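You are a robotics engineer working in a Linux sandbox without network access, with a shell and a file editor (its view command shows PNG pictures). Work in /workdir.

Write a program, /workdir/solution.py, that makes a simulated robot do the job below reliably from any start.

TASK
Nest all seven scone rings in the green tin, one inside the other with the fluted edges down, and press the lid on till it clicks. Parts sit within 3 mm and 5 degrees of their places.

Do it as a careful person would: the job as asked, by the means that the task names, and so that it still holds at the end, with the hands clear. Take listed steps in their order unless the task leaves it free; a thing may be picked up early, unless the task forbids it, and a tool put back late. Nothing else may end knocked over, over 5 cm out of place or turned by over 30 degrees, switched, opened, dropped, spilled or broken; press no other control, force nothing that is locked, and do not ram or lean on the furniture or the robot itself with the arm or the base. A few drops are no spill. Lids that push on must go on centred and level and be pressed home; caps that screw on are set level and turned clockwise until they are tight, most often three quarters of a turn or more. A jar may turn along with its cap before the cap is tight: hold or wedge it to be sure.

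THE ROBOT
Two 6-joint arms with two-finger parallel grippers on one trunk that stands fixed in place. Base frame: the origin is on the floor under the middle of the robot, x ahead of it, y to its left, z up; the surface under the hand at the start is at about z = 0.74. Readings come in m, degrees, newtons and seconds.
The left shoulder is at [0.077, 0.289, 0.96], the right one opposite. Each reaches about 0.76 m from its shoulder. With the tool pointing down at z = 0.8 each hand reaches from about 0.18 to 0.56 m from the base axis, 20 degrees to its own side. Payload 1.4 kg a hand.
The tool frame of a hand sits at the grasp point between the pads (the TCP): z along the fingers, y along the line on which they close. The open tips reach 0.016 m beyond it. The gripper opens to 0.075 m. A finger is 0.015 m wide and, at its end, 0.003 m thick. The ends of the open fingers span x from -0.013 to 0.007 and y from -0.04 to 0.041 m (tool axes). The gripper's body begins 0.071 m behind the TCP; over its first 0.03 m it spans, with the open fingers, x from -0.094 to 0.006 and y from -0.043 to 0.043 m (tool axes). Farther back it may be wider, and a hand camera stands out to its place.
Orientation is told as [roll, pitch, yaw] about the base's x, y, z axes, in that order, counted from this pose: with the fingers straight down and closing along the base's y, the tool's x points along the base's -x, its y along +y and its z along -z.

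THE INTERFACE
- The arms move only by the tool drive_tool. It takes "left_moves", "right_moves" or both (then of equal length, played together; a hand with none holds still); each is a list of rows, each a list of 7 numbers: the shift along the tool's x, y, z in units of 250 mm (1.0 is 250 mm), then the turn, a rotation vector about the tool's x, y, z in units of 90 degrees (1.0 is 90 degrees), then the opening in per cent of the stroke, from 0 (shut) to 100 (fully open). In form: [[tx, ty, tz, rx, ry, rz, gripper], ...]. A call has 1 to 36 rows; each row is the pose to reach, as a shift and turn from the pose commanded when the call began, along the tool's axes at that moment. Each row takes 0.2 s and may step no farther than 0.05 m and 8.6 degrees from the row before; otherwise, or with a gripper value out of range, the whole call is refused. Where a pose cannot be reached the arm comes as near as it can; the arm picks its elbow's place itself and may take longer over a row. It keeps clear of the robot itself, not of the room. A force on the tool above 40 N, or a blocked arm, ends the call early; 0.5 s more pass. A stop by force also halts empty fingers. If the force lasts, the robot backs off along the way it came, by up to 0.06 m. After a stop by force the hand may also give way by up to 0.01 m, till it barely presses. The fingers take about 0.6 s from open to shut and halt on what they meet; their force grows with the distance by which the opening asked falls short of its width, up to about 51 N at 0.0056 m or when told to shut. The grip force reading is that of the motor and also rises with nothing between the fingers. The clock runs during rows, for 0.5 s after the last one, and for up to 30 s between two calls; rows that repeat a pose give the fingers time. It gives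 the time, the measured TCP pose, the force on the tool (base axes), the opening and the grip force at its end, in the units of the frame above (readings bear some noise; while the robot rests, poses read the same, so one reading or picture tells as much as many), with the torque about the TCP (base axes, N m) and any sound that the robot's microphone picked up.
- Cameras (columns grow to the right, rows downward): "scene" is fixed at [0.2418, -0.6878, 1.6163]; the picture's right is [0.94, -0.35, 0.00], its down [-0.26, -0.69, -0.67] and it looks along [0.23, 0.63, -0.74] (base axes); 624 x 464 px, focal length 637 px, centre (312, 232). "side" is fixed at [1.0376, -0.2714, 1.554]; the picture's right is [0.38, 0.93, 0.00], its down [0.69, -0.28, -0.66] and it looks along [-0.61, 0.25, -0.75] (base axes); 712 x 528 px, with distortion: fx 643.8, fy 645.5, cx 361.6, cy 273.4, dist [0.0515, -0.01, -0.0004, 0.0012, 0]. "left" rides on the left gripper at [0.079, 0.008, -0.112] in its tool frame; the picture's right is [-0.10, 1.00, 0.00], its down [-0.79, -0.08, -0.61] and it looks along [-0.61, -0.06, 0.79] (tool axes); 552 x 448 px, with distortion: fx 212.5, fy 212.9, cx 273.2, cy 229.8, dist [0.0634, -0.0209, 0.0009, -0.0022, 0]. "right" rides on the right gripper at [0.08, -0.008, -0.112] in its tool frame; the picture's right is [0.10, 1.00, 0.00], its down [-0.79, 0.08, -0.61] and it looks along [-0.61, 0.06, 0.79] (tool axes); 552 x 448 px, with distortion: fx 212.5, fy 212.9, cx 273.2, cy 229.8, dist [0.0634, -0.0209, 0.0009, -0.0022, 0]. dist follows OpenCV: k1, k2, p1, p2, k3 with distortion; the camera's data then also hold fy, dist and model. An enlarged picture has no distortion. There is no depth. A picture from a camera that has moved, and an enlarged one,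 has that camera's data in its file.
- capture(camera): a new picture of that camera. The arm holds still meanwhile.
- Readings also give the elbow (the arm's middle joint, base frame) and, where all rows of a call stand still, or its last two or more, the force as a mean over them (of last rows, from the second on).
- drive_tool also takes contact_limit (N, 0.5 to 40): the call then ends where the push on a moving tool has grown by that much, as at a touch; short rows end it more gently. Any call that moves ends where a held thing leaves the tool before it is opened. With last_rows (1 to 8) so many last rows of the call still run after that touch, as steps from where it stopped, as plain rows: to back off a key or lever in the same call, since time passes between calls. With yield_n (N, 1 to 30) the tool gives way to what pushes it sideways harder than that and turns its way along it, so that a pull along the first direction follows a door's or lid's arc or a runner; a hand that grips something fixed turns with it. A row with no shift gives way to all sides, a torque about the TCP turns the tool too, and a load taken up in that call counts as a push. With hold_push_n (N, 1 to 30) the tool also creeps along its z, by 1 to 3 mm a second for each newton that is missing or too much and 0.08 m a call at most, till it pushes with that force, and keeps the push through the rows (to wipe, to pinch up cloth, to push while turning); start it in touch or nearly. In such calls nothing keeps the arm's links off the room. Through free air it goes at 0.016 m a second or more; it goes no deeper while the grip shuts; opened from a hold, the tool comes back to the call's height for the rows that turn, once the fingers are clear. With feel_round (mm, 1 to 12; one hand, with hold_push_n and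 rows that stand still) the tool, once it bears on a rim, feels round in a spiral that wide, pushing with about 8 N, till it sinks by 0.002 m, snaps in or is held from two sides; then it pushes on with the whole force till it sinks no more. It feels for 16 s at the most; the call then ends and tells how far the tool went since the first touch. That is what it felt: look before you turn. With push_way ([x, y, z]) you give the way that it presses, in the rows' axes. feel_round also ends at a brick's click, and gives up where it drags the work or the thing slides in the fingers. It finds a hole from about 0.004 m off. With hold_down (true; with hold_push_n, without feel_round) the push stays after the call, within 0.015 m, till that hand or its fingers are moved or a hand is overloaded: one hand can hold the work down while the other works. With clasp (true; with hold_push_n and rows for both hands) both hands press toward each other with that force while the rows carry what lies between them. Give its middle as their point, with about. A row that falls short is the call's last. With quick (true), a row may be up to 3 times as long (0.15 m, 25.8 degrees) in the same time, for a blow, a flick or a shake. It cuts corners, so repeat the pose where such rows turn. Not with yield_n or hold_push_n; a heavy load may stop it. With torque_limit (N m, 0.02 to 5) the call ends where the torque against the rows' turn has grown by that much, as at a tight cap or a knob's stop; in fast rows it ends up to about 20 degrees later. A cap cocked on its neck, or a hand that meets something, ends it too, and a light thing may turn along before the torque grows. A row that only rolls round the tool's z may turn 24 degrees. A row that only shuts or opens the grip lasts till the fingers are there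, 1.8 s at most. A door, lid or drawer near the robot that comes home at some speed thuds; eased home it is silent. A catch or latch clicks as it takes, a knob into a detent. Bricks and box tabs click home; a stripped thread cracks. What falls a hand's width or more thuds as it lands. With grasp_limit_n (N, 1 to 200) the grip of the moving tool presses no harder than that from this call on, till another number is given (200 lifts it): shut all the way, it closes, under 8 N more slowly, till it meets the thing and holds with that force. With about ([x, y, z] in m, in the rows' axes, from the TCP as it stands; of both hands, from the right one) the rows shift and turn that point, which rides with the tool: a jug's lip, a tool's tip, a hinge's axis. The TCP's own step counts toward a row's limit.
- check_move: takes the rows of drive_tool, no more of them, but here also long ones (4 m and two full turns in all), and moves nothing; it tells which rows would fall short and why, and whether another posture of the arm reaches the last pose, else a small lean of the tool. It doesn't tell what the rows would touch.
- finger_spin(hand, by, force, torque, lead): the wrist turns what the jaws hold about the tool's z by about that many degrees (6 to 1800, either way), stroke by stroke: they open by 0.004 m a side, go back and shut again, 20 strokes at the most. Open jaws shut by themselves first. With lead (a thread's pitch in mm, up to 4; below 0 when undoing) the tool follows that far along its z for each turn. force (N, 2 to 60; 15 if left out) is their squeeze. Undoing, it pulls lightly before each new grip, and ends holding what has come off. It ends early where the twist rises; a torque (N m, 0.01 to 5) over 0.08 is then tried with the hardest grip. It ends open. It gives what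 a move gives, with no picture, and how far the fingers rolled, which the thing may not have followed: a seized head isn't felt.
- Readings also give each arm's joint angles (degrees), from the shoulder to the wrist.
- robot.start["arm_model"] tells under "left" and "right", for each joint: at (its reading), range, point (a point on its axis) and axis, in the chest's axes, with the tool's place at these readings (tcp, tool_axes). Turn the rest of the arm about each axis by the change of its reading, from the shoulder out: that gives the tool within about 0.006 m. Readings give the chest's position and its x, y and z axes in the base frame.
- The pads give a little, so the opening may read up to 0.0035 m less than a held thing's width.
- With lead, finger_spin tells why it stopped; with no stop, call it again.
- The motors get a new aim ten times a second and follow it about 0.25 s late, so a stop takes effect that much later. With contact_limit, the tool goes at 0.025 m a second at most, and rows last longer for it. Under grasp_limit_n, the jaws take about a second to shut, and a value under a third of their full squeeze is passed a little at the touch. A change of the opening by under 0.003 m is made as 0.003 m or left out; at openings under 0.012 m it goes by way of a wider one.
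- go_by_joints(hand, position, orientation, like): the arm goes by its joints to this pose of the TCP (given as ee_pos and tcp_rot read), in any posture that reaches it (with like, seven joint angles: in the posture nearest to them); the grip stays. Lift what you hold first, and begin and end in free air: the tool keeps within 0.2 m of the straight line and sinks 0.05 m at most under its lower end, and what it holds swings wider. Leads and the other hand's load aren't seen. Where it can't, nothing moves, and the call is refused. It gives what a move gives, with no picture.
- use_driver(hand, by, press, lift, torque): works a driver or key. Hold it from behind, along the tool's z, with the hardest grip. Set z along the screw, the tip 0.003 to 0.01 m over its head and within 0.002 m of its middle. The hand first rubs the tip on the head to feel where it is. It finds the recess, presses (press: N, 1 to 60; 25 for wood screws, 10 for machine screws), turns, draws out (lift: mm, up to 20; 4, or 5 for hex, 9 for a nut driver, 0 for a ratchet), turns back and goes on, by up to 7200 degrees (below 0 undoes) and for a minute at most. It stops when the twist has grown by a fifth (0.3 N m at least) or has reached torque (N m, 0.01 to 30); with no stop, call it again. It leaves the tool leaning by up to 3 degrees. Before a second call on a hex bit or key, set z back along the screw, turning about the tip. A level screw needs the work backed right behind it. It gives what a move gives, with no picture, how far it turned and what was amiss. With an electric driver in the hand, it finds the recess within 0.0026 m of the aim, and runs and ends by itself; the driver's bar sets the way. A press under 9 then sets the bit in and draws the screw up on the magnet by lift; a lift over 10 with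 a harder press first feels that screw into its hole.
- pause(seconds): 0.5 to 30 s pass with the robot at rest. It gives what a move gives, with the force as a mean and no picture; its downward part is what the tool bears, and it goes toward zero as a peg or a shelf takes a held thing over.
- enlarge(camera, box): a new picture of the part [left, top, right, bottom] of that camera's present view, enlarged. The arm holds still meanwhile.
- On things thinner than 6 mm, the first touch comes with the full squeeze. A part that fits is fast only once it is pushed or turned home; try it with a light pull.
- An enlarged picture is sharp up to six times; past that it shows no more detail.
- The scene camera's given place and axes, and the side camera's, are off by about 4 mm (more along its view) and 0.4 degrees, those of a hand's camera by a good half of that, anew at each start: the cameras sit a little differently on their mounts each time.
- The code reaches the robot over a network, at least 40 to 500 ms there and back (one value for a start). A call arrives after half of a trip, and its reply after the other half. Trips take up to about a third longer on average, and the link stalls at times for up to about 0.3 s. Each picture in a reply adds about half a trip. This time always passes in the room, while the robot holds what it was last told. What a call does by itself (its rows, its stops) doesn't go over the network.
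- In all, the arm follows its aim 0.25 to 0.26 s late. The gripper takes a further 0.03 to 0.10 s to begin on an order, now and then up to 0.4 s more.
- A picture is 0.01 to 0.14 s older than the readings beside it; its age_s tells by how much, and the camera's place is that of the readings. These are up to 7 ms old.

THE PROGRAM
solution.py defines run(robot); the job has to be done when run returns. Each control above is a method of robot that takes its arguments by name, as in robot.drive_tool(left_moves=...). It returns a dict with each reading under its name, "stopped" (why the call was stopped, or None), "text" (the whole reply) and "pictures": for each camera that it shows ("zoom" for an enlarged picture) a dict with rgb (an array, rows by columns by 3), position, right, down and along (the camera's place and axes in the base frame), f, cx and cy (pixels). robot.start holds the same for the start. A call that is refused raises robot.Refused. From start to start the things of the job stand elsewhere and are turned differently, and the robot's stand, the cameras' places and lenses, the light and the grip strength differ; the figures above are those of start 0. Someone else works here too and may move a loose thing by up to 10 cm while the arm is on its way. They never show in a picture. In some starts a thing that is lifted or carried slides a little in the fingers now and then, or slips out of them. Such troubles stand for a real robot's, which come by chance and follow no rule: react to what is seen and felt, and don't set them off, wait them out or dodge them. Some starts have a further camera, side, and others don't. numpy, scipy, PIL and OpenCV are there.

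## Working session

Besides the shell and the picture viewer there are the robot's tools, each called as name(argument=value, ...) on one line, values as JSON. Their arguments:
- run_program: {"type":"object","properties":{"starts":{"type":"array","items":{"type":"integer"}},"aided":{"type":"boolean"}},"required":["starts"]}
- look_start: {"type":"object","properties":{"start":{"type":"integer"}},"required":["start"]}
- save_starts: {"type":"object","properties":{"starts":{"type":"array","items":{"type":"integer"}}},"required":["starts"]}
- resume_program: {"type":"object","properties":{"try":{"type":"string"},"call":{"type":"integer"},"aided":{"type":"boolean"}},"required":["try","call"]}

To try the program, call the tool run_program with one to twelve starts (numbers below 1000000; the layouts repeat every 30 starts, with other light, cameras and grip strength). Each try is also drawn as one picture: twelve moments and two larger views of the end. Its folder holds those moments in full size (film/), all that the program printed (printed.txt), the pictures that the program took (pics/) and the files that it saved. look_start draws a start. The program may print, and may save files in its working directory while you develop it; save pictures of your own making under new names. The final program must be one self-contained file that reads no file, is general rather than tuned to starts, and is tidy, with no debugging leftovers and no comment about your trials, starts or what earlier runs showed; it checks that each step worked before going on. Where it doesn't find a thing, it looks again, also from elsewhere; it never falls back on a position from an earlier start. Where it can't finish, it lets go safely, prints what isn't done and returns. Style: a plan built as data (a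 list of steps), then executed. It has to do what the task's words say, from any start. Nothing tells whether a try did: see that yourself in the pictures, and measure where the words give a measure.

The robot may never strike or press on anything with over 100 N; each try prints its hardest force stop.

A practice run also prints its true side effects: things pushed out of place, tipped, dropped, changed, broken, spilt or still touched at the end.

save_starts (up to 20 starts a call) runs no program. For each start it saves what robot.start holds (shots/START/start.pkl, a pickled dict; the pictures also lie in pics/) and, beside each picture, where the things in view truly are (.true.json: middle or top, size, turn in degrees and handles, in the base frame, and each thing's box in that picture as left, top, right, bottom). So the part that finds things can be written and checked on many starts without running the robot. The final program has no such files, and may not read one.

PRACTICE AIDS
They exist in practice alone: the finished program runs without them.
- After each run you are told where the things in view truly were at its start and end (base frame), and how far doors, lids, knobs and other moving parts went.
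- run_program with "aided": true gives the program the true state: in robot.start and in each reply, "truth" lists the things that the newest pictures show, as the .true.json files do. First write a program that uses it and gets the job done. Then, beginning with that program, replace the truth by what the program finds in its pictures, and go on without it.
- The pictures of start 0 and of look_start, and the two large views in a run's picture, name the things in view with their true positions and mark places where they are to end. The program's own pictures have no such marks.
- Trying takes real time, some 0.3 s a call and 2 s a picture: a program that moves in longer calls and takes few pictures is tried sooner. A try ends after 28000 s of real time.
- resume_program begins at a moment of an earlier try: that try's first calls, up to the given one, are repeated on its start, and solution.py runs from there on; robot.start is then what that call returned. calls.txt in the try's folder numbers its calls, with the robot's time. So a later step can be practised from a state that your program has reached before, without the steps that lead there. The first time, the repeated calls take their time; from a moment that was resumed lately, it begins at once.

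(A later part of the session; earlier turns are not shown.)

```bash
cd /workdir; cat src/30_arm.py src/40_bench.py
```

```text
# ----------------------------------------------------------------------------------------------------------- arms

JOINT_MARGINS = np.array([[5, 5, 28, 6, 5, 5], [5, 5, 12, 6, 5, 5]]).T * DEG
STRAIGHT_ELBOW = 14 * DEG
NEAREST = 0.23
JOINT_DOUBT = 2.5 * DEG
MOST_ROWS = 36
ELBOW_PACE = 4.5 * DEG

# For each joint: how far friction leaves it behind its aim, the least step that it follows, and its stiffness in N m.
SLACK = np.array([0.16, 0.36, 0.17, 0.22, 0.22, 0.16]) * DEG
LEAST_STEP = np.array([0.1, 0.6, 0, 0, 0, 0.5]) * DEG
STIFFNESS = np.array([80, 80, 80, 10, 10, 10])
MISS_WEIGHTS = np.array([1, 1, 0.5, 0.04, 0.04, 0.02])
MOST_LEAD = 2 * MM


class Trouble(Exception):
    """A step did not go as planned."""


class Arm:
    """One arm. Its poses are true ones: the readings corrected by the joints' offsets, as far as they are known."""

    def __init__(self, robot, name):
        self.robot, self.name = robot, name
        start = robot.start
        model = {key: np.array(value) for key, value in start["arm_model"][name].items()}
        chest = frame(start["chest position"], np.array(start["chest axes"]).T)
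        self.real = length(model["axis"]) > 0.5
        self.points = apply(chest, model["point"][self.real])
        self.axes = model["axis"][self.real] @ chest[:3, :3].T
        self.limits = model["range"][self.real] * DEG
        self.model_joints = model["at"][self.real] * DEG
        self.model_pose = chest @ frame(model["tcp"], model["tool_axes"].T)
        self.base = self.points[0, :2]
        self.side = np.sign(self.base[1])
        self.offsets, self.doubt = np.zeros(6), np.eye(6) * JOINT_DOUBT ** 2
        self.take(start)
        self.aim, self.opening, self.push, self.lead = self.reading, STROKE, 0.0, np.zeros(3)
        self.stopped_short = False
        self.given_mount = inverse(self.reading) @ camera_pose(start["pictures"][name])
        self.mount = self.given_mount

    def chain(self, joints, spot=np.zeros(3)):
        """The tool's pose at these joint angles, and its Jacobian; both for a spot given in the tool's axes."""
        motion, axes, points = np.eye(4), [], []
        for axis, point, angle in zip(self.axes, self.points, joints - self.model_joints):
            axes.append(motion[:3, :3] @ axis)
            points.append(apply(motion, point))
            rotation = turn(axis * angle)
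            motion = motion @ frame(point - rotation @ point, rotation)
        pose = motion @ self.model_pose @ frame(spot)
        return pose, np.c_[np.cross(axes, pose[:3, 3] - np.array(points)), axes].T

    def solve(self, pose):
        """The joint angles with the elbow up that give this true pose, or None."""
        joints = np.array([0, 40, 80, 55, 90, 0]) * DEG
        joints[0] = bearing(pose[:2, 3] - self.base) * np.sign(self.axes[0, 2])
        for _ in range(20):
            reached, jacobian = self.chain(joints + self.offsets)
            miss = difference(pose, reached)
            if length(miss) < 0.5 * MM:
                return joints
            step = np.linalg.solve(jacobian.T @ jacobian + 1e-5 * np.eye(6), jacobian.T @ miss)
            joints = np.clip(joints + step / max(1, 2 * np.abs(step).max()), *self.limits.T)
            joints[2] = max(joints[2], STRAIGHT_ELBOW + 4 * DEG)
        return None

    def reaches(self, pose):
        joints = self.solve(pose)
        return joints is not None and np.all(np.abs(joints[:, None] - self.limits) > JOINT_MARGINS)

    def stance(self, point, lean=0.0, twist=0.0):
        """The pose at this point with the fingers leaning away from the arm's base."""
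        return frame(point, tool_axes(bearing(point[:2] - self.base) + twist, -lean))

    def polar(self, distance, angle, z, lean=0.0, twist=0.0):
        return self.stance(np.r_[self.base + distance * toward(angle), z], lean, twist)

    def error(self, joints, offsets=None):
        """The motion that takes a read pose to the true one."""
        return self.chain(joints + (self.offsets if offsets is None else offsets))[0] @ inverse(self.chain(joints)[0])

    @property
    def pose(self):
        return self.error(self.joints) @ self.reading

    @property
    def tip_height(self):
        return apply(self.pose, FINGERTIP)[2]

    def upright(self, foot, twist=0.0, tilt=(0, 0, 0)):
        """The pose of a part that stands at this point, with its x away from the arm's base but for the twist."""
        return frame(foot, turn(tilt) @ turn(UP * (bearing(foot[:2] - self.base) + twist)))

    def sensitivity(self, point):
        """How a point that the hand's camera sees, and the level there, move with the joints' offsets."""
        pose, jacobian = self.chain(self.joints + self.offsets)
        return np.vstack([jacobian[:3] + np.cross(jacobian[3:].T, point - pose[:3, 3]).T, jacobian[3:5]])

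    def learn(self, seen, foot, errors):
        """Corrects the offsets by a part that was seen in one pose and truly stands upright at `foot`."""
        rows = self.sensitivity(seen[:3, 3])
        gain = self.doubt @ rows.T @ np.linalg.inv(rows @ self.doubt @ rows.T + np.diag(np.square(errors)))
        step = gain @ np.r_[foot - seen[:3, 3], np.cross(seen[:3, 2], UP)[:2]]
        self.offsets, self.doubt = self.offsets + step, self.doubt - gain @ rows @ self.doubt
        return seen[:3, 3] + rows[:3] @ step

    def take(self, reply):
        roll, pitch, yaw = np.array(reply[self.name + "_tcp_rot"]) * DEG
        self.reading = frame(reply[self.name + "_ee_pos"], tool_axes(yaw, pitch, roll))
        self.joints = np.array(reply[self.name + "_joint angles"])[self.real] * DEG
        self.gap = reply[self.name + "_finger_gap"]
        self.reply = reply

    def moves(self, aims, opening):
        steps = [inverse(self.aim) @ aim for aim in aims]
        rows = [[*step[:3, 3] / 0.25, *turn_vector(step[:3, :3]) / (90 * DEG), 100 * opening / STROKE]
                for step in steps]
        return {self.name + "_moves": np.array(rows).tolist()}

    def can_go(self, *poses, opening):
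        """Whether the robot itself finds the way through these poses free."""
        aims = self.route(poses, 0.04)
        aims = aims[::-1 - len(aims) // MOST_ROWS][::-1]
        return "fall short" not in self.robot.check_move(**self.moves(aims, opening))["text"]

    def drive(self, aims, opening=None):
        """Plays aims for the readings, one a row."""
        self.opening = self.opening if opening is None else float(np.clip(opening, 0, STROKE))
        for first in range(0, len(aims), MOST_ROWS):
            batch = aims[first:first + MOST_ROWS]
            self.take(self.robot.drive_tool(**self.moves(batch, self.opening)))
            self.aim = batch[-1]
            ended = self.reply["stopped"] or ("out of reach" if "out of reach" in self.reply["text"] else None)
            if ended:
                self.aim, self.push, self.stopped_short = self.reading, 0.0, True
                raise Trouble(f"the {self.name} arm stopped short ({ended})")

    def regain(self):
        """Commands the present pose anew; a stop leaves the commanded one unknown."""
        self.aim, self.lead = self.reading, np.zeros(3)
        self.take(self.robot.go_by_joints(hand=self.name, position=self.reply[self.name + "_ee_pos"],
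                                          orientation=self.reply[self.name + "_tcp_rot"],
                                          like=self.reply[self.name + "_joint angles"]))
        self.stopped_short = False

    def route(self, poses, pace):
        """Aims along straight lines through these true poses; the tool turns with its bearing from the base.

        The elbow is kept slow, or else the forearm would swing.
        """
        def radial(point):
            return turn(UP * bearing(point[:2] - self.base))

        aims, joints, sag = [self.aim], self.joints, np.clip(self.aim[2, 3] - self.reading[2, 3], 0, 12 * MM)
        for pose in poses:
            before, solution = joints, self.solve(pose)
            joints = before if solution is None else solution
            start, end = aims[-1], moved(inverse(self.error(joints)) @ pose, UP * sag)
            first, last = (radial(aim[:3, 3]).T @ aim[:3, :3] for aim in (start, end))
            points = np.linspace(start[:3, 3], end[:3, 3], 200)
            distances = length(points[:, :2] - self.base)
            widening = np.maximum(min(NEAREST, distances[0], distances[-1]) / distances, 1)
            points[:, :2] = self.base + (points[:, :2] - self.base) * widening[:, None]
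            path = [frame(point, radial(point) @ turn(turn_vector(last @ first.T) * share) @ first)
                    for point, share in zip(points, np.linspace(0, 1, len(points)))]
            steps = np.array([difference(*pair) for pair in zip(path[1:], path)])
            effort = np.r_[0, np.cumsum(np.maximum(length(steps[:, :3]) / pace, length(steps[:, 3:]) / (7 * DEG)))]
            marks = np.linspace(0, effort[-1], int(max(effort[-1], abs(joints - before)[2] / ELBOW_PACE)) + 2)[1:-1]
            aims += [path[index] for index in np.searchsorted(effort, marks)] + [end]
        return aims[1:]

    def go(self, *poses, opening=None, pace=0.04):
        aims, self.lead = self.route(poses, pace), np.zeros(3)
        self.drive(aims + aims[-1:], opening)

    def steer(self, goal, point=FINGERTIP, push=0.0):
        """Goes to a pose close by, placing a point of the tool best, and bears down there with `push` newtons.

        It aims beyond the goal by a lead that it learns from how far it falls short.
        """
        joints = self.joints + self.offsets
        target = moved(goal, self.lead) @ inverse(self.pose) @ self.chain(joints)[0] @ frame(point)
        free = np.ones(6, bool)
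        for _ in range(2):
            step = np.zeros(6)
            for _ in range(4):
                reached, jacobian = self.chain(joints + step, point)
                miss = difference(target, reached)
                step[free] += np.linalg.lstsq(jacobian[:, free] * MISS_WEIGHTS[:, None], miss * MISS_WEIGHTS,
                                              rcond=None)[0]
            free &= np.abs(step) >= LEAST_STEP
        count = 2 + int(max(length(goal[:3, 3] - self.pose[:3, 3]) / (8 * MM), np.abs(step).max() / (2 * DEG),
                            abs(push - self.push) / 5))
        start = self.joints + SLACK * np.tanh(step / (0.1 * DEG))
        pushes, self.push = np.linspace(self.push, push, count + 1)[1:], push
        rows = start + np.outer(np.arange(1, count + 1) / count, step) - np.outer(pushes, jacobian[2] / STIFFNESS)
        aims = [self.chain(row)[0] @ inverse(self.chain(self.joints)[0]) @ self.reading for row in rows]
        self.drive(aims + aims[-1:])
        if not push:
            self.lead = np.clip(self.lead + (apply(goal, point) - apply(self.pose, point)) / 3, -MOST_LEAD, MOST_LEAD)

    def lift(self, height):
        self.steer(moved(self.pose, UP * height))

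    def grip(self, opening):
        self.drive([self.aim] * 2, opening)

    def look(self, points=None):
        """A view from the hand: enlarged around the given points, or else of everything."""
        if points is None:
            picture = mosaic(self.robot, self.name, 2)
        else:
            whole = View(self.robot.start["pictures"][self.name], self.pose @ self.mount)
            picture = enlarged(self.robot, self.name, whole, points)
        tool = self.error(self.joints) @ camera_pose(picture) @ inverse(self.given_mount)
        return View(picture, tool @ self.mount, tool)

    def mount_error(self):
        """How far the hand's camera sits from where it is thought to, by the open fingers in its picture."""
        edges = finger_outlines(self.gap)
        view = self.look(apply(self.pose, np.vstack(edges)))
        return view.fit(["finger"] * len(edges), lambda x: [apply(view.tool, edge - x) for edge in edges],
                        [4 * MM] * 3, (8, 5, 3, 2, 1, 0.7, 0.7))

    def inspect(self, points=None):
        """A view in which the gripper itself is masked."""
        view = self.look(points)
        view.cover_gripper(view.tool, self.gap)
        return view
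# ------------------------------------------------------------------------------------------------ finding the parts

FARTHEST = 0.8
TRAVEL_TIPS = TABLE + 0.09
LOOKOUT_Z = 0.93
HANDS_APART = 0.19
SURE_HINT, FAINT_HINT = 0.38, 0.15

# Places for a hand that has no work: distance from its base, bearing toward the robot's middle, and height.
OUT_OF_THE_PICTURE = {"left": (0.22, 35 * DEG, 0.96), "right": (0.22, 35 * DEG, 0.96)}
OUT_OF_THE_WAY = {"left": (0.2, 0, 0.96), "right": (0.2, -30 * DEG, 0.96)}


def facing(arm, distance, heading, place):
    """The high pose, so far from the arm's base on this heading, in which the hand's camera faces a place."""
    way = place - arm.base - (distance - 0.1) * toward(heading)
    lean = np.clip(np.arctan2(length(way), 0.27) - 20 * DEG, 0, 35 * DEG)
    return frame(np.r_[arm.base + distance * toward(heading), LOOKOUT_Z], tool_axes(bearing(way), -lean))


class Bench:
    """The arms, and what is known of the parts' places."""

    def __init__(self, robot):
        self.robot = robot
        self.arms = [Arm(robot, name) for name in ("left", "right")]
        self.tin = Part("the tin", "tin", 51 * MM, 40 * MM, (49.8 * MM, 39.8 * MM), 0.25)
        self.lid = Part("the lid", "lid", 55 * MM, 33 * MM, (54.5 * MM, 10.5 * MM), 0.22)
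        self.rings = [scone_ring(diameter) for diameter in range(90, 20, -10)]
        self.standing = [self.tin, *self.rings, self.lid]
        self.hints = {part: [] for part in self.standing}
        self.bare = []
        self.calibrated, self.parked, self.lost, self.faint = set(), set(), set(), set()

    def known(self, besides=None):
        return [part for part in self.standing if part.place is not None and part is not besides]

    def room(self, part, places):
        """The gap between the part, were it at these places, and its nearest neighbour."""
        gaps = [length(places - other.place) - other.radius - part.radius for other in self.known(part)]
        return np.min(gaps + [np.ones(places.shape[:-1])], axis=0)

    def free_spots(self, part):
        """Places with room for the part, where other parts have shown that there is bare table."""
        hull = cv2.convexHull(np.float32(self.bare))
        spots = np.array([spot for spot in itertools.product(np.arange(0.27, 0.75, 0.01), np.arange(-0.7, 0.7, 0.01))
                          if cv2.pointPolygonTest(hull, spot, True) > -0.02])
        return spots[self.room(part, spots) > 15 * MM]

    def nearest_arm(self, place):
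        return min(self.arms, key=lambda arm: length(place - arm.base))

    def other(self, arm):
        return self.arms[arm is self.arms[0]]

    def travel(self, arm, pose, opening=None):
        """Takes an empty hand to a pose, high over the parts."""
        def raised(low):
            rise, inward = UP * max(TRAVEL_TIPS - apply(low, FINGERTIP)[2], 0), np.r_[unit(arm.base - low[:2, 3]), 0]
            poses = [moved(low, rise + inward * nearer) for nearer in np.arange(0, 0.05, 0.01)]
            return next((high for high in poses if arm.reaches(high)), poses[0])

        self.parked.discard(arm)
        if arm.tip_height < TRAVEL_TIPS - 0.02:
            arm.go(raised(arm.pose), pace=0.02)
        arm.go(raised(pose), pose, opening=opening)

    def parking(self, arm, parks=OUT_OF_THE_WAY):
        distance, inward, z = parks[arm.name]
        return arm.polar(distance, -arm.side * inward, z)

    def park(self, arm, parks=OUT_OF_THE_WAY):
        self.travel(arm, self.parking(arm, parks))
        if parks is OUT_OF_THE_WAY:
            self.parked.add(arm)

    def park_both(self, parks=OUT_OF_THE_WAY):
        for arm in sorted(self.arms, key=lambda arm: arm.side * arm.pose[1, 3]):
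            if not (arm in self.parked and parks is OUT_OF_THE_WAY):
                self.park(arm, parks)

    def use(self, arm):
        """Clears the way for this arm, and calibrates it before its first work."""
        if self.other(arm) not in self.parked:
            self.park(self.other(arm))
        if arm not in self.calibrated:
            self.calibrate(arm)

    def note_hints(self, view, parts, middle, half):
        """Adds the places where a view suggests these parts; a place that two views suggest gains."""
        for kind in ("ring", "tin", "lid"):
            group = [part for part in parts if part.kind == kind]
            if not group:
                continue
            plane = frame(np.r_[middle, TABLE + group[0].rim[1]])
            for part, circles in zip(group, view.circles(kind, [part.rim[0] for part in group], plane, half, MM, 4)):
                old = self.hints[part]
                new = [(score, centre[:2]) for score, centre in circles
                       if score > FAINT_HINT and length(centre[:2] - self.nearest_arm(centre[:2]).base) < FARTHEST]
                both = [(max(a, b) + min(a, b) / 3, (p + q) / 2)
                        for a, p in old for b, q in new if length(p - q) < 0.025]
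                self.hints[part] = distinct(old + new + both, 0.025)

    def survey(self, parts, parks):
        """Looks for these parts with the fixed cameras."""
        self.park_both(parks)
        self.hints.update({part: [] for part in parts})
        for camera in sorted(set(self.robot.start["pictures"]) - {arm.name for arm in self.arms}):
            self.note_hints(View(mosaic(self.robot, camera, 3)), parts, [0.5, 0.1], 0.6)

    def look_over(self):
        for parks in (OUT_OF_THE_PICTURE, OUT_OF_THE_WAY):
            missing = [part for part in self.standing if part.place is None]
            self.survey(missing, parks)
            for part in missing:
                if part is not self.lid and self.hints[part] and self.hints[part][0][0] > SURE_HINT:
                    part.place = self.hints[part].pop(0)[1]
            if len(self.known()) >= 4:
                return
        raise Trouble("the fixed cameras show too few of the parts")

    def lookout(self, arm, place, twist=0.0):
        """A high pose with a clear view of a place. The arm swings out no farther than parts are known to lie."""
        bearings = [bearing(spot - arm.base) for spot in self.bare + [part.place for part in self.known()]] + [0]
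        heading = np.clip(bearing(place - arm.base), min(bearings), max(bearings))
        for distance in np.linspace(np.clip(length(place - arm.base) - 0.07, 0.24, 0.5), 0.24, 6):
            pose = facing(arm, distance, heading, place) @ frame([0, 0, 0], turn(UP * twist))
            if arm.reaches(pose):
                break
        return pose

    def post(self, arm, place):
        """Sets an idle hand to watch a place from aside, clear of a hand that works there. Tells whether it could."""
        distance = np.clip(length(place - arm.base) - HANDS_APART - 0.02, NEAREST, 0.45)
        for heading in np.linspace(bearing(place - arm.base), 0, 6):
            pose = facing(arm, distance, heading, place)
            if length(pose[:2, 3] - place) > HANDS_APART and arm.reaches(pose):
                self.travel(arm, pose, 0)
                return True
        return False

    def glance(self, arm, part, place, twist=0.0):
        """Looks at a place from above. Returns where the part stands there, or None; what is seen tunes the arm."""
        self.travel(arm, self.lookout(arm, place, twist), STROKE)
        foot = np.r_[place, TABLE]
        rows = arm.sensitivity(foot)
        doubts = np.sqrt(np.diag(rows @ arm.doubt @ rows.T))
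        reach = 25 * MM + 1.5 * doubts[:2].max()
        view = arm.inspect(part.bounds(frame(foot), reach))
        seen = sight(view, part, frame(foot), reach, min(8 * MM + 2 * doubts[2], 20 * MM), 3 * DEG)
        if seen.support < part.enough_support or abs(seen.point[2] - TABLE) > 10 * MM + 2 * doubts[2]:
            return None
        tilt = 0.4 * DEG + 0.02 * DEG / part.radius
        sideways = 5 * MM if length(seen.point[:2] - place) < 12 * MM + 3 * doubts[:2].max() else 1.0
        return arm.learn(sharpen(view, part, seen.pose, 3 * DEG), foot, [sideways, sideways, 3 * MM, tilt, tilt])[:2]

    def confirms(self, arm, part, place):
        """Whether a look from another angle shows the part at the same place."""
        again = self.glance(arm, part, place, 30 * DEG)
        return again is not None and length(again - place) < 6 * MM

    def calibrate(self, arm):
        """Finds where the hand's camera sits, and the joints' offsets from how it sees the parts."""
        parts = sorted(self.known(self.lid), key=lambda part: length(part.place - arm.base))[:6]
        errors, twists = [], np.array([20, 0, -20]) * DEG
        for twist in twists:
            self.travel(arm, self.lookout(arm, parts[0].place, twist), STROKE)
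            errors.append(arm.mount_error())
        arm.mount = frame(np.median(errors, axis=0)) @ arm.mount
        sightings = 0
        for _, part, twist in zip(range(9), itertools.cycle(parts), itertools.cycle(twists[::-1])):
            sightings += self.glance(arm, part, part.place, twist) is not None
            if sightings == 4:
                return self.calibrated.add(arm)
        raise Trouble(f"the {arm.name} hand's camera does not show the parts where they should be")

    def scan(self, part, place):
        """Looks for a part all round a place with a hand's camera."""
        arm = self.nearest_arm(place)
        self.use(arm)
        self.travel(arm, self.lookout(arm, place), 0)
        self.hints[part] = []
        self.note_hints(arm.inspect(), [part], place, 0.3)

    def guesses(self, part):
        """Places where a part may be, from ever more thorough looks."""
        def hinted():
            hints, self.hints[part] = self.hints[part], []
            return [place for score, place in hints if score > SURE_HINT or self.room(part, place) > -5 * MM][:2]

        last = part.place
        if last is not None:
            yield last
            self.scan(part, last)
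        yield from hinted()
        for parks in (OUT_OF_THE_WAY, OUT_OF_THE_PICTURE):
            self.survey([part], parks)
            yield from hinted()
        landmarks = [(other.radius, other.place) for other in self.known(part)] + [(0, spot) for spot in self.bare]
        for _, place in distinct(landmarks, 0.12):
            self.scan(part, place)
            yield from hinted()

    def find(self, part):
        """Makes sure of a part's place. What was thought to stand there counts as lost, unless it is a lookalike."""
        for guess in self.guesses(part):
            arm = self.nearest_arm(guess)
            self.use(arm)
            place, doubtful = self.glance(arm, part, guess), guess is not part.place or part in self.faint
            if place is None or (doubtful and not self.confirms(arm, part, place)):
                continue
            gaps = {other: length(place - other.place) for other in self.known(part)}
            if all(gap > 25 * MM or abs(other.radius - part.radius) > 12 * MM for other, gap in gaps.items()):
                part.place = place
                self.lost |= {other for other, gap in gaps.items() if gap < other.radius + part.radius - 5 * MM}
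                self.lost.discard(part)
                return self.bare.append(place)
        if part not in self.faint:
            self.faint.add(part)
            part.enough_support *= 0.8
        raise Trouble(f"{part.name} is nowhere to be seen")

    def find_all(self):
        unknown = [part for part in self.standing if part.place is None]
        for part in sorted(self.known(), key=lambda part: part.place[1]) + unknown:
            self.find(part)
        for arm in set(self.arms) - self.calibrated:
            self.use(arm)

    def find_lost(self):
        for part in self.standing:
            if part in self.lost:
                self.find(part)

    def follow(self, arm, part, twist=0.0):
        """Where a standing part's foot is, each time from a new picture."""
        foot, reach, rise = part.foot, 22 * MM, 12 * MM
        while True:
            view = arm.inspect(part.bounds(frame(foot), reach))
            seen = sight(view, part, arm.upright(foot, twist, part.tilt), reach, rise)
            if seen.support < part.least_support:
                raise Trouble(f"{part.name} is no longer where it was")
            foot, reach, rise = sharpen(view, part, seen.pose, 0.8 * DEG)[:3, 3], 10 * MM, 4 * MM
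            part.place = foot[:2]
            yield foot
```

```bash
cd /workdir; cat src/50_hands.py
```

```text
# --------------------------------------------------------------------------------------------- handling the parts

CARRY = 64 * MM
WIDEST_ACROSS = 62 * MM
LEANS = np.arange(0, 52, 2) * DEG
LEAST_LEAN = {"ring": 12 * DEG, "tin": 12 * DEG, "lid": 20 * DEG}
TWISTS = np.arange(-80, 100, 20) * DEG
PLINTH_FRONT, CRAMPED = 0.17, 0.225
HOOK_DEPTH, HOOK_RADIUS = 12 * MM, 24 * MM
SCATTER, OVERRUN = 70 * MM, 40 * MM
TILTS = [np.array([x, y, 0]) * 9 * DEG for x, y in itertools.product(range(-3, 4), repeat=2) if np.hypot(x, y) < 3.7]


class Grasp:
    """One way to take a part: a lid by its knob, a narrow ring across, anything wider by its wall on the given side.

    `hold` is the part's pose in the tool's frame.
    """

    def __init__(self, arm, part, lean, side, deep=False):
        self.arm, self.part, self.lean = arm, part, lean
        self.unseen, self.depth_doubt = 0, 2 * MM
        self.by_wall = by_wall = part.kind != "lid" and 2 * part.radius > WIDEST_ACROSS
        if part.kind == "lid":
            self.width, self.opening, waist, tips = KNOB_WIDTH, 45 * MM, 26 * MM, 16 * MM
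        else:
            self.width = 2 * RIM if by_wall else 2 * part.radius
            self.opening = self.width + (14 if by_wall else 12) * MM
            waist, tips = part.rim[1], part.height - (12 if deep else 8 if by_wall else 7) * MM
        axes = tool_axes(0, -lean)
        front, back = (finger_corners(0, 1, FINGER_HEIGHTS[:2])[corners] @ axes.T for corners in ([0, 4], [0, 2, 6]))
        middle = np.mean([np.interp(front[0, 2] + waist - tips, edge[:, 2], edge[:, 0]) for edge in (front, back)])
        self.hold = self.meant = inverse(frame([-middle, side * part.rim[0] * by_wall, tips - front[0, 2]], axes))

    @property
    def pose(self):
        return self.arm.pose @ self.hold

    @property
    def middle(self):
        """The part's middle in the tool's frame."""
        return apply(self.hold, UP * self.part.height / 2)

    @property
    def grip_height(self):
        """How far over the part's foot the lowest fingertip is."""
        return apply(inverse(self.hold), FINGERTIP)[2]

    def tool(self, foot, twist=0.0):
        """The tool's pose that has the part's foot at this point."""
        return self.arm.upright(foot, twist, self.part.tilt) @ inverse(self.hold)

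    def closed_on_it(self):
        """Whether the opening fits the part. A ring's wall is so thin that only a picture tells it from nothing."""
        return (self.width - 4.5 * MM < self.arm.gap < self.width + 2 * MM
                and "held thing left" not in str(self.arm.reply["stopped"]))

    def track(self, view):
        """Measures anew how the part hangs in the fingers, and masks it in the view.

        Its distance from the camera is hard to see, so that may soon change only along with a shift in the picture.
        """
        part, body = self.part, view.tool @ self.hold
        seen = refine(view, part, body, 2 * MM, 2 * DEG)
        if seen.support < part.enough_support:
            seen = sight(view, part, body, 10 * MM, 6 * MM, 4 * DEG)
        self.unseen = self.unseen + 1 if seen.support < part.least_support else 0
        if not self.unseen:
            change = difference(sharpen(view, part, seen.pose, 2 * DEG) @ frame(part.hub), body @ frame(part.hub))
            ray = unit(apply(body, part.hub) - view.pose[:3, 3])
            depth, shift = change[:3] @ ray, length(np.cross(change[:3], ray))
            allowed, self.depth_doubt = self.depth_doubt + 1.5 * shift, self.depth_doubt / 2
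            change[:3] += ray * (np.clip(depth, -allowed, allowed) - depth)
            slid = shift > 1.5 * MM or length(change[3:]) > 4 * DEG
            self.hold = inverse(view.tool) @ part.displaced(body, change if slid else change / 2)
            if not self.by_wall:
                axis = self.hold[:3, 2]
                self.hold = moved(self.hold, [0, -self.hold[1, 3], 0], np.cross(axis, axis * [1, 0, 1]))
        drift = difference(self.hold @ frame(part.hub), self.meant @ frame(part.hub))
        if not self.closed_on_it() or self.unseen > 3 or length(drift[:3]) > 9 * MM or length(drift[3:]) > 12 * DEG:
            raise Trouble(f"{part.name} has slipped")
        part.hide(view, view.tool @ self.hold)


def settle(arm, goals, goal, point, height, tolerance):
    """Steers to a height over ever newly measured goals. Returns the newest one, and whether the way was free."""
    held_up = 0.0
    for leniency in np.linspace(1, 2.2, 7):
        arm.steer(moved(arm.pose, -UP * held_up) if held_up else moved(goal, UP * height), point)
        goal = next(goals)
        miss = apply(arm.pose, point) - apply(goal, point) - UP * height
        if held_up and miss[2] > 3.5 * MM:
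            return goal, False
        held_up = miss[2] * (miss[2] > 3.5 * MM)
        if not held_up and length(miss[:2]) < tolerance * leniency and abs(miss[2]) < (tolerance + MM) * leniency:
            return goal, True
    raise Trouble(f"the {arm.name} hand does not settle where it should")


def close_in(arm, goals, stages, point=FINGERTIP):
    """Steers down onto a goal through (height over it, sideways tolerance) stages in mm, going back one if held up."""
    goal, stage, setbacks = next(goals), 0, 0
    while stage < len(stages):
        goal, free = settle(arm, goals, goal, point, *np.array(stages[stage]) * MM)
        stage, setbacks = (stage + 1, setbacks) if free else (stage - 1, setbacks + 1)
        if stage < 0 or setbacks > 2:
            raise Trouble(f"something is in the {arm.name} hand's way")
    return goal


class Hands(Bench):
    """Picks parts up, puts them down and draws them nearer."""

    def __init__(self, robot):
        super().__init__(robot)
        self.held, self.lid_fell, self.failed_twists = None, False, []
        self.ranges = np.array([self.working_range(lean) for lean in LEANS])

    def working_range(self, lean):
        """How far from its base an arm can work with this lean."""
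        arm, near, far = self.arms[0], 0.35, FARTHEST
        while far - near > 2 * MM:
            middle = (near + far) / 2
            fits = all(arm.reaches(arm.polar(middle, 0, TABLE + z, lean)) for z in (0.035, 0.11))
            near, far = (middle, far) if fits else (near, middle)
        return near - 3 * MM

    def least_lean(self, arm, *places):
        """The least lean with which the arm gets to all these places; a right angle if there is none."""
        idle = self.parking(self.other(arm))[:2, 3]
        distances = [np.where(length(place - idle) < HANDS_APART, np.inf, length(place - arm.base)) for place in places]
        return np.r_[LEANS, 90 * DEG][np.searchsorted(self.ranges, np.max(np.broadcast_arrays(*distances), axis=0))]

    def lean(self, arm, part, *places):
        return np.maximum(self.least_lean(arm, *places), LEAST_LEAN[part.kind])

    def approach(self, arm, part, lean, deep):
        """The grasp and the twist with the best view and the most room, of those that keep clear of the robot."""
        def merit(choice):
            tool = choice[0].tool(part.foot, choice[1])
            fingers = apply(tool, np.outer([-1, 1], [0, choice[0].opening / 2, 0]))[:, :2]
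            camera = (tool @ arm.mount)[:3, 3]
            headroom = max(self.room(part, camera[:2]) + part.radius, 0) + camera[2] - TABLE - 80 * MM
            room = min(self.room(part, fingers).min() + part.radius, headroom)
            return (arm.reaches(tool) and arm.reaches(moved(tool, UP * 0.07)), camera[0] > PLINTH_FRONT,
                    min(room, 16 * MM) - (abs(choice[1]) / (20 * DEG) + 3 * self.failed_twists.count(choice[1])) * MM)

        grasps = [Grasp(arm, part, lean, side, deep) for side in (arm.side, -arm.side)]
        choices = sorted(itertools.product(grasps[:1 + grasps[0].by_wall], TWISTS), key=merit, reverse=True)
        for grasp, twist in choices:
            way_down = [grasp.tool(part.foot + [-5 * MM, 0, z], twist) for z in (0.06, -5 * MM)]
            if arm.can_go(*way_down, opening=grasp.opening):
                return grasp, twist
        return choices[0]

    def pick(self, arm, part, lean, deep=False):
        self.use(arm)
        grasp, twist = self.approach(arm, part, lean, deep)
        depth = (part.height - grasp.grip_height) / MM
        self.lost.add(part)
        self.failed_twists.append(twist)
        goals = (grasp.tool(foot, twist) for foot in self.follow(arm, part, twist))
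        goal = grasp.tool(part.foot, twist)
        if (goal @ arm.mount)[0, 3] < PLINTH_FRONT:
            # The robot's plinth will hide the part from close by.
            self.travel(arm, self.lookout(arm, part.place), grasp.opening)
            goal = next(itertools.islice(goals, 1, None))
            goals = itertools.repeat(goal)
        self.travel(arm, moved(goal, UP * (depth + 40) * MM), grasp.opening)
        goal = close_in(arm, goals, [(depth + 22, 6), (depth + 6, 2), (3, 3), (0, 1.5)])
        hold = inverse(arm.pose) @ goal @ grasp.hold
        grasp.hold, self.held = moved(hold, [0, grasp.hold[1, 3] - hold[1, 3], 0]), grasp
        arm.grip(0)
        if not grasp.closed_on_it():
            raise Trouble(f"the fingers missed {part.name}")
        self.failed_twists.clear()
        arm.lift(CARRY)
        grasp.track(arm.inspect(part.bounds(grasp.pose)))
        return grasp

    def carry(self, grasp, place, height=CARRY):
        if grasp.pose[2, 3] < TABLE + CARRY - 8 * MM:
            grasp.arm.lift(TABLE + CARRY - grasp.pose[2, 3])
        grasp.arm.go(grasp.tool(np.r_[place, TABLE + height]), pace=0.03)

    def let_go(self, grasp, wider):
        """Opens the fingers by so much and lifts them clear."""
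        grasp.arm.grip(grasp.arm.gap + wider)
        self.held = None
        grasp.arm.lift(grasp.part.height - grasp.grip_height + 22 * MM)

    def put_down(self, grasp, place):
        self.carry(grasp, place)
        grasp.part.place = place
        for height in (20 * MM, 4 * MM, -6 * MM):
            grasp.arm.steer(grasp.tool(np.r_[place, TABLE + height]), grasp.middle)
            if grasp.pose[2, 3] > TABLE + max(height, 0) + 12 * MM:
                self.lost.update(self.standing)
                raise Trouble(f"something stands where {grasp.part.name} was to go")
        self.let_go(grasp, 10 * MM)
        self.lost.discard(grasp.part)

    def fallen_pose(self, arm, part):
        """The pose, by two views, of a part that may lean or lie on others, or None. The tin must not pass for it."""
        views = []
        for twist in (35 * DEG, -35 * DEG):
            self.travel(arm, self.lookout(arm, part.place, twist), STROKE)
            views.append(arm.inspect(part.bounds(frame(part.foot), SCATTER + 20 * MM)))
        guesses = [frame(part.foot)] + [frame(part.foot + UP * 30 * MM, turn(tilt)) for tilt in TILTS]
        fits = [sight(views[0], part, guess, SCATTER, 16 * MM, 5 * DEG) for guess in guesses]
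        fits = [fit for fit in fits
                if length(fit.point[:2] - self.tin.place) > 45 * MM or fit.point[2] > TABLE + 26 * MM]
        supports = [(fit.support + refine(views[1], part, fit.pose, 2 * MM, 2 * DEG).support) / 2 for fit in fits]
        return fits[np.argmax(supports)].pose if max(supports, default=0) > part.enough_support else None

    def retrieve_lid(self):
        """Looks where the lid has fallen, and picks it up if it has come to rest on something."""
        arm, lid = self.nearest_arm(self.lid.place), self.lid
        self.use(arm)
        pose = self.fallen_pose(arm, lid)
        if pose is None:
            return
        axis, lid.place = pose[:3, 2], pose[:2, 3]
        if pose[2, 3] > TABLE + 12 * MM or axis[2] < np.cos(10 * DEG):
            lid.level, lid.tilt = pose[2, 3], unit(np.cross(UP, axis)) * np.arccos(axis[2])
            try:
                self.pick(arm, lid, self.lean(arm, lid, lid.place) + max(axis[:2] @ unit(arm.base - lid.place), 0))
            finally:
                lid.level, lid.tilt = TABLE, (0, 0, 0)

    def best_spot(self, arm, part, most_lean, cost):
        """Of the free spots that the arm reaches, the one with the least cost(spots); roomy and near ones go first."""
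        spots = self.free_spots(part)
        spots = spots[(self.least_lean(arm, spots) <= most_lean) & (length(spots - arm.base) > 0.33)]
        if not len(spots):
            raise Trouble(f"there is no room to put {part.name} down")
        bother = length(spots - part.place) / 0.2 - np.minimum(self.room(part, spots), 0.04) / (12 * MM)
        return spots[np.argmin(cost(spots) + bother)]

    def shift(self, part, cost):
        """Moves a part to the free spot with the least cost(spots)."""
        arm = self.nearest_arm(part.place)
        steady = part.kind != "lid" and part.radius > part.height
        if self.lean(arm, part, part.place) > (40 * DEG if steady else LEANS[-1]):
            self.pull(arm, part)
        cramped = part.place[0] < CRAMPED
        spot = self.best_spot(arm, part, 0 if cramped else max(self.lean(arm, part, part.place), 30 * DEG), cost)
        self.put_down(self.pick(arm, part, 0 if cramped else self.lean(arm, part, part.place, spot), deep=True), spot)

    def pull(self, arm, part):
        """Hooks the shut fingers into a part that is too far off to be picked up, and draws it nearer."""
        self.use(arm)
        ways = -toward(bearing(part.place - arm.base) + np.array([0, -12, 12, -24, 24, -36, 36]) * DEG).T
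        pulls = ways * ((length(part.place - arm.base) - 0.6) / (ways @ ways[0]))[:, None]
        paths = part.place + np.linspace(0.2, 1, 9)[:, None, None] * pulls
        pull = pulls[np.minimum(self.room(part, paths).min(0), 12 * MM).argmax()]
        inset = unit(pull) * max(part.radius - HOOK_RADIUS, 0)

        def hook(foot, lean):
            tip = arm.stance(foot + np.r_[inset, part.height - HOOK_DEPTH], lean)
            return tip @ frame(-UP * TIP_Z, turn(UP * arm.side * 90 * DEG))

        leans = [lean for margin in (25 * MM, 15 * MM, 5 * MM) for lean in np.arange(30, 56, 2) * DEG
                 if all(arm.reaches(hook(np.r_[part.place - margin * ways[0], TABLE + z], lean)) for z in (0, 0.07))]
        if not leans or part.kind == "lid":
            raise Trouble(f"{part.name} is out of reach")
        self.lost.add(part)
        self.travel(arm, hook(np.r_[part.place, TABLE + 50 * MM], leans[0]), 0)
        goal = close_in(arm, (hook(foot, leans[0]) for foot in self.follow(arm, part)), [(34, 6), (20, 3)])
        for share in np.linspace(0, 1, 2 + int(length(pull) / 0.025)):
            arm.steer(moved(goal, np.r_[share * pull, 0]))
        arm.lift(40 * MM)
        part.place = part.place + pull
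        self.find(part)
```

```bash
cd /workdir; cat src/60_job.py src/90_run.py
```

```text
# -------------------------------------------------------------------------------------------------------- the job

MOST_LEAN_AT_TIN = 24 * DEG
EASY_REACH = 0.28, 0.45
LONG_REACH = 0.5
TIP_CLEARANCE = 4.5 * MM
RING_PLAY = 4.5 * MM
NESTED_SUPPORT = 0.35
CENTRED = np.array([1.3, 1.6, 2.0]) * MM
OUTER_CENTRED, IN_PLACE = 2.3 * MM, 3 * MM
WATCHER_ERROR = 45 * MM
PRESSES = range(0, 40, 5)


class Job(Hands):
    """Fills the tin and shuts it. `nested` has each ring in the tin with its offset from the middle."""

    def __init__(self, robot):
        super().__init__(robot)
        self.nested = {}

    @property
    def innermost(self):
        return next(reversed(self.nested), None)

    def awkwardness(self, places):
        """For a tin at these places: the stopovers that the parts need, and how cramped or stretched the arms are."""
        reaches = [length(places - arm.base) for arm in self.arms]
        strains = [np.abs(own - np.clip(own, *EASY_REACH)) / 0.04 + np.clip((0.4 - other) / 0.1, 0, 0.5)
                   for own, other in (reaches, reaches[::-1])]
        return sum(np.min([strain + (self.lean(arm, part, part.place) > MOST_LEAN_AT_TIN)
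                           for arm, strain in zip(self.arms, strains)], axis=0) for part in self.known(self.tin))

    def place_tin(self):
        """Moves the tin if the work is much easier elsewhere."""
        self.find_lost()
        for _ in range(2):
            spots = self.free_spots(self.tin)
            if not len(spots) or self.awkwardness(self.tin.place) < self.awkwardness(spots).min() + 3:
                return
            self.shift(self.tin, self.awkwardness)
            self.find(self.tin)

    def fetch(self, part):
        """Picks a part up with a hand that works well at the tin, after a stopover if need be."""
        self.find_lost()
        arms = sorted(self.arms, key=lambda arm: length(self.tin.place - arm.base))
        arms = arms[:1 + (length(self.tin.place - arms[1].base) < LONG_REACH)]

        def leans(places):
            return np.array([self.lean(arm, part, places, self.tin.place) for arm in arms])

        for _ in range(3):
            choice = leans(part.place).argmin()
            lean = leans(part.place)[choice]
            if lean <= min(max(MOST_LEAN_AT_TIN, leans(self.tin.place).min()), LEANS[-1]) and part.place[0] >= CRAMPED:
                return self.pick(arms[choice], part, lean)
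            self.shift(part, lambda spots: leans(spots).min(0) / (4 * DEG))
        raise Trouble(f"no hand can take {part.name} to the tin")

    def spot_tin(self, view, reach=24 * MM):
        return sight(view, self.tin, frame(self.tin.foot), reach, reach / 2)

    def view_tin(self, view, last):
        """A sighting of the tin with the rings in it, near the last one."""
        seen = refine(view, self.tin, frame(last.point), 3 * MM, windows=(4, 2.5, 1.5, 1))
        inside = {ring: (offset, 0.5 * MM) for ring, offset in self.nested.items()}
        return refine(view, self.tin, seen.pose, 2 * MM, inside=inside, windows=(2, 1.5, 1, 0.7))

    def cross_check(self, watcher, grasp, eye, own, last):
        """Corrects the hold along its camera's line of sight by a look from the side; returns that look's sighting."""
        part, tin = grasp.part, self.tin
        last = last or self.spot_tin(watcher.inspect(tin.bounds(own.pose, WATCHER_ERROR)), WATCHER_ERROR)
        tool = moved(grasp.arm.pose, last.point - own.point)
        view = watcher.inspect(np.vstack([tin.bounds(last.pose), part.bounds(tool @ grasp.hold)]))
        view.cover_gripper(tool, grasp.arm.gap)
        held = refine(view, part, tool @ grasp.hold, 2 * MM, 0.5 * DEG, windows=(3, 2, 1.5, 1, 0.7))
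        part.hide(view, held.pose)
        side = self.view_tin(view, last)
        hubs = apply(grasp.pose, part.hub), apply(held.pose, part.hub)
        rays = unit(np.array([hubs[0] - eye, view.pose[:3, 3] - hubs[1]]))
        conflict = hubs[1] - apply(side.pose, tin.hub) - hubs[0] + apply(own.pose, tin.hub)
        shares = np.linalg.lstsq(rays.T, conflict, rcond=None)[0]
        if side.support < 1.2 * tin.enough_support:
            return None
        plausible = length(conflict - shares @ rays) < 1.5 * MM and abs(shares[0]) < 4 * MM
        if held.support > 0.7 * part.enough_support and plausible:
            grasp.hold = inverse(grasp.arm.pose) @ moved(grasp.pose, shares[0] * rays[0])
        return side

    def watch(self, grasp):
        """Where the tin's foot is, each time from new pictures, which also show how the part hangs in the fingers."""
        arm, tin, own, side = grasp.arm, self.tin, None, None
        watcher = self.other(arm)
        posted = self.post(watcher, tin.place)
        while True:
            around = tin.bounds(own.pose, 6 * MM) if own else tin.bounds(frame(tin.foot), 20 * MM)
            view = arm.inspect(np.vstack([around, grasp.part.bounds(grasp.pose, 4 * MM)]))
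            grasp.track(view)
            own = self.view_tin(view, own or self.spot_tin(view))
            if own.support < tin.least_support:
                self.lost.add(tin)
                raise Trouble("the tin is no longer where it was")
            tin.place = own.point[:2]
            if posted:
                side = self.cross_check(watcher, grasp, view.pose[:3, 3], own, side)
            yield own.point

    def hover(self, opening):
        """Brings the nearer hand over the tin, and returns its arm."""
        arm = self.nearest_arm(self.tin.place)
        self.use(arm)
        lean = self.lean(arm, self.tin, self.tin.place)
        self.travel(arm, arm.stance(np.r_[self.tin.place, TRAVEL_TIPS], lean), opening)
        return arm

    def seated(self, arm, ring):
        """Notes the rings on the tin's floor, down to this one. Returns the tin's sighting if this one is there."""
        view = arm.inspect(self.tin.bounds(frame(self.tin.foot), 15 * MM))
        pose, inside, offset = self.spot_tin(view).pose, {}, np.zeros(2)
        for each in self.rings[:self.rings.index(ring) + 1]:
            plane = moved(pose, np.r_[offset, TIN_FLOOR]) @ frame(each.hub)
            _, centre = view.circles("ring", [each.rim[0]], plane, RING_PLAY)[0][0]
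            offset = offset + centre[:2] - plane[:2, 3]
            inside[each] = offset, 1 * MM
        seen = refine(view, self.tin, pose, 2 * MM, inside=inside, windows=(1.5, 1, 0.7))
        shown = {each: offset for each, (offset, support) in seen.inside.items()
                 if support > NESTED_SUPPORT and seen.support > self.tin.enough_support}
        self.nested.update(shown)
        self.standing = [part for part in self.standing if part not in shown]
        return seen if ring in shown else None

    def review(self, ring):
        """After trouble: looks where the tin is now, and whether the rings down to this one stand in it."""
        if self.tin in self.lost:
            self.find(self.tin)
        return self.seated(self.hover(STROKE), ring)

    def nest(self, ring):
        if ring in self.lost and self.review(ring):
            return
        grasp = self.fetch(ring)
        self.carry(grasp, self.tin.place)
        outer = self.innermost
        mouth = TIN_FLOOR + outer.height if outer else self.tin.height

        def goal(foot):
            """In line with the opening until the ring has entered it, then with the tin's middle."""
            middle = 0.7 * self.nested.get(outer, np.zeros(2)) * (grasp.pose[2, 3] > foot[2] + mouth - 2 * MM)
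            return grasp.tool(foot + np.r_[middle, mouth + TIP_CLEARANCE - grasp.grip_height])

        entry = (grasp.grip_height - TIP_CLEARANCE) / MM
        stages = [(entry + 11, 3), (entry + 4, 1), (entry - 6, 2), (6, 1.5), (0, 0.8)]
        close_in(grasp.arm, map(goal, self.watch(grasp)), stages, grasp.middle)
        self.let_go(grasp, 6 * MM)
        if not self.seated(grasp.arm, ring):
            raise Trouble(f"{ring.name} is not seated in the tin")

    def nudge(self, ring):
        """Dips the shut fingers into the innermost ring and pushes, look by look, till this ring is in the middle."""
        def foot():
            seen = self.seated(arm, inner)
            if not seen:
                raise Trouble(f"{inner.name} does not show clearly in the tin")
            return seen.point + np.r_[self.nested[inner], TIN_FLOOR]

        arm, inner, way = self.hover(0), self.innermost, np.r_[-unit(self.nested[ring]), 0]
        lean, depth = self.lean(arm, inner, self.tin.place), min(0.4 * inner.radius, HOOK_DEPTH)
        start = way * max(inner.radius - depth / 2 - 13 * MM, 0) + UP * (inner.height - depth)
        goals = (arm.stance(foot() + start, lean) @ frame(-TIP_MIDDLE) for _ in itertools.count())
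        goal = close_in(arm, goals, [(depth / MM + 20, 5), (depth / MM + 8, 1.2), (0, 2)], TIP_MIDDLE)
        for _ in range(10 + round((ring.radius - inner.radius) / (2 * MM))):
            to_go = -self.nested[ring] @ way[:2]
            if to_go < 0.8 * MM:
                break
            ahead = (apply(arm.pose, TIP_MIDDLE) - apply(goal, TIP_MIDDLE)) @ way
            arm.steer(moved(goal, way * (ahead + to_go)), TIP_MIDDLE)
            foot()
        arm.lift(depth + 22 * MM)
        foot()

    def centre(self):
        """Nudges the rings that stand off the middle, from the outside in."""
        for near_enough, ring in itertools.product(CENTRED, self.nested):
            if length(self.nested[ring]) > (near_enough if ring is self.innermost else OUTER_CENTRED):
                self.nudge(ring)
        for ring, offset in self.nested.items():
            if length(offset) > IN_PLACE:
                raise Trouble(f"{ring.name} stays {length(offset) / MM:.1f} mm off the middle")

    def shut(self):
        if self.lid in self.lost and self.review(self.innermost):
            self.centre()
        grasp = self.fetch(self.lid)
        arm = grasp.arm
        self.carry(grasp, self.tin.place, CARRY + 25 * MM)
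        goals = (grasp.tool(foot + UP * self.tin.height) for foot in self.watch(grasp))
        goal = close_in(arm, goals, [(25, 4), (11, 2), (4, 0.7)], grasp.middle)
        home = moved(goal, UP * (LID_SHUT - self.tin.height))
        for push in PRESSES:
            arm.steer(home, grasp.middle, push)
            if "snap" in str(arm.reply.get("heard")):
                break
            if push and difference(arm.pose, home)[2] > 3 * MM:
                raise Trouble("the lid catches on the tin's rim")
        else:
            raise Trouble("the lid did not click")
        arm.steer(home, grasp.middle)
        self.let_go(grasp, 16 * MM)
        shut = home @ grasp.hold
        seen = sight(arm.inspect(self.lid.bounds(shut)), self.lid, shut, 8 * MM, tilt=3 * DEG)
        if seen.support < self.lid.least_support or length(seen.point - shut[:3, 3]) > 9 * MM:
            raise Trouble("the lid has not stayed on the tin")

    def back_off(self):
        """After trouble: stands what may still be in the hand on a free spot, away from where it was taken."""
        def too_near(spots):
            return 100 * (length(spots - grasp.part.place) < 2 * grasp.part.radius + 0.04)

        if self.held and not self.held.closed_on_it():
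            part, missed_at = self.held.part, self.held.pose[:2, 3]
            way_back = part.place - missed_at
            part.place, self.lid_fell = missed_at + unit(way_back) * min(length(way_back), OVERRUN), part is self.lid
            self.lost.update(self.standing)
            self.let_go(self.held, 10 * MM)
        for arm in self.arms:
            if arm.stopped_short:
                arm.lift(max(TRAVEL_TIPS - arm.tip_height, 0))
                arm.regain()
        if self.lid_fell and not self.held:
            self.retrieve_lid()
        grasp, self.lid_fell = self.held, False
        if grasp:
            self.use(grasp.arm)
            self.put_down(grasp, self.best_spot(grasp.arm, grasp.part, grasp.lean, too_near))
            self.lost.add(grasp.part)
# ------------------------------------------------------------------------------------------------------- the plan

@dataclass
class Step:
    """One step of the plan. Once a vital step has failed, only those marked `always` are still taken."""
    name: str
    action: Callable
    arguments: tuple = ()
    attempts: int = 6
    vital: bool = True
    always: bool = False


def make_plan(job):
    plan = [Step("look over the table", job.look_over, attempts=2),
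            Step("make sure of each part's place", job.find_all, attempts=2),
            Step("stand the tin within easy reach", job.place_tin, vital=False)]
    for ring in job.rings:
        plan += [Step(f"nest {ring.name}", job.nest, (ring,)),
                 Step(f"centre {ring.name}", job.centre, attempts=2, vital=False)]
    return plan + [Step("press the lid on", job.shut),
                   Step("take the hands clear", job.park_both, always=True)]


def carry_out(robot, step, recovery=None):
    """Tries a step until it works, with the recovery after each failure. Tells whether it worked."""
    for _ in range(step.attempts):
        try:
            step.action(*step.arguments)
            return True
        except (Trouble, robot.Refused, ValueError, cv2.error) as trouble:
            print(f"Could not {step.name}: {trouble}.")
        if recovery:
            carry_out(robot, recovery)
    return False


def run(robot):
    job, undone = Job(robot), []
    recovery = Step("back off", job.back_off, attempts=3)
    for step in make_plan(job):
        given_up = any(earlier.vital for earlier in undone) and not step.always
        if given_up or not carry_out(robot, step, recovery):
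            undone.append(step)
    if undone:
        print("Not done: " + "; ".join(step.name for step in undone) + ".")
    else:
        print("All seven rings are nested in the tin and the lid has clicked on.")
```

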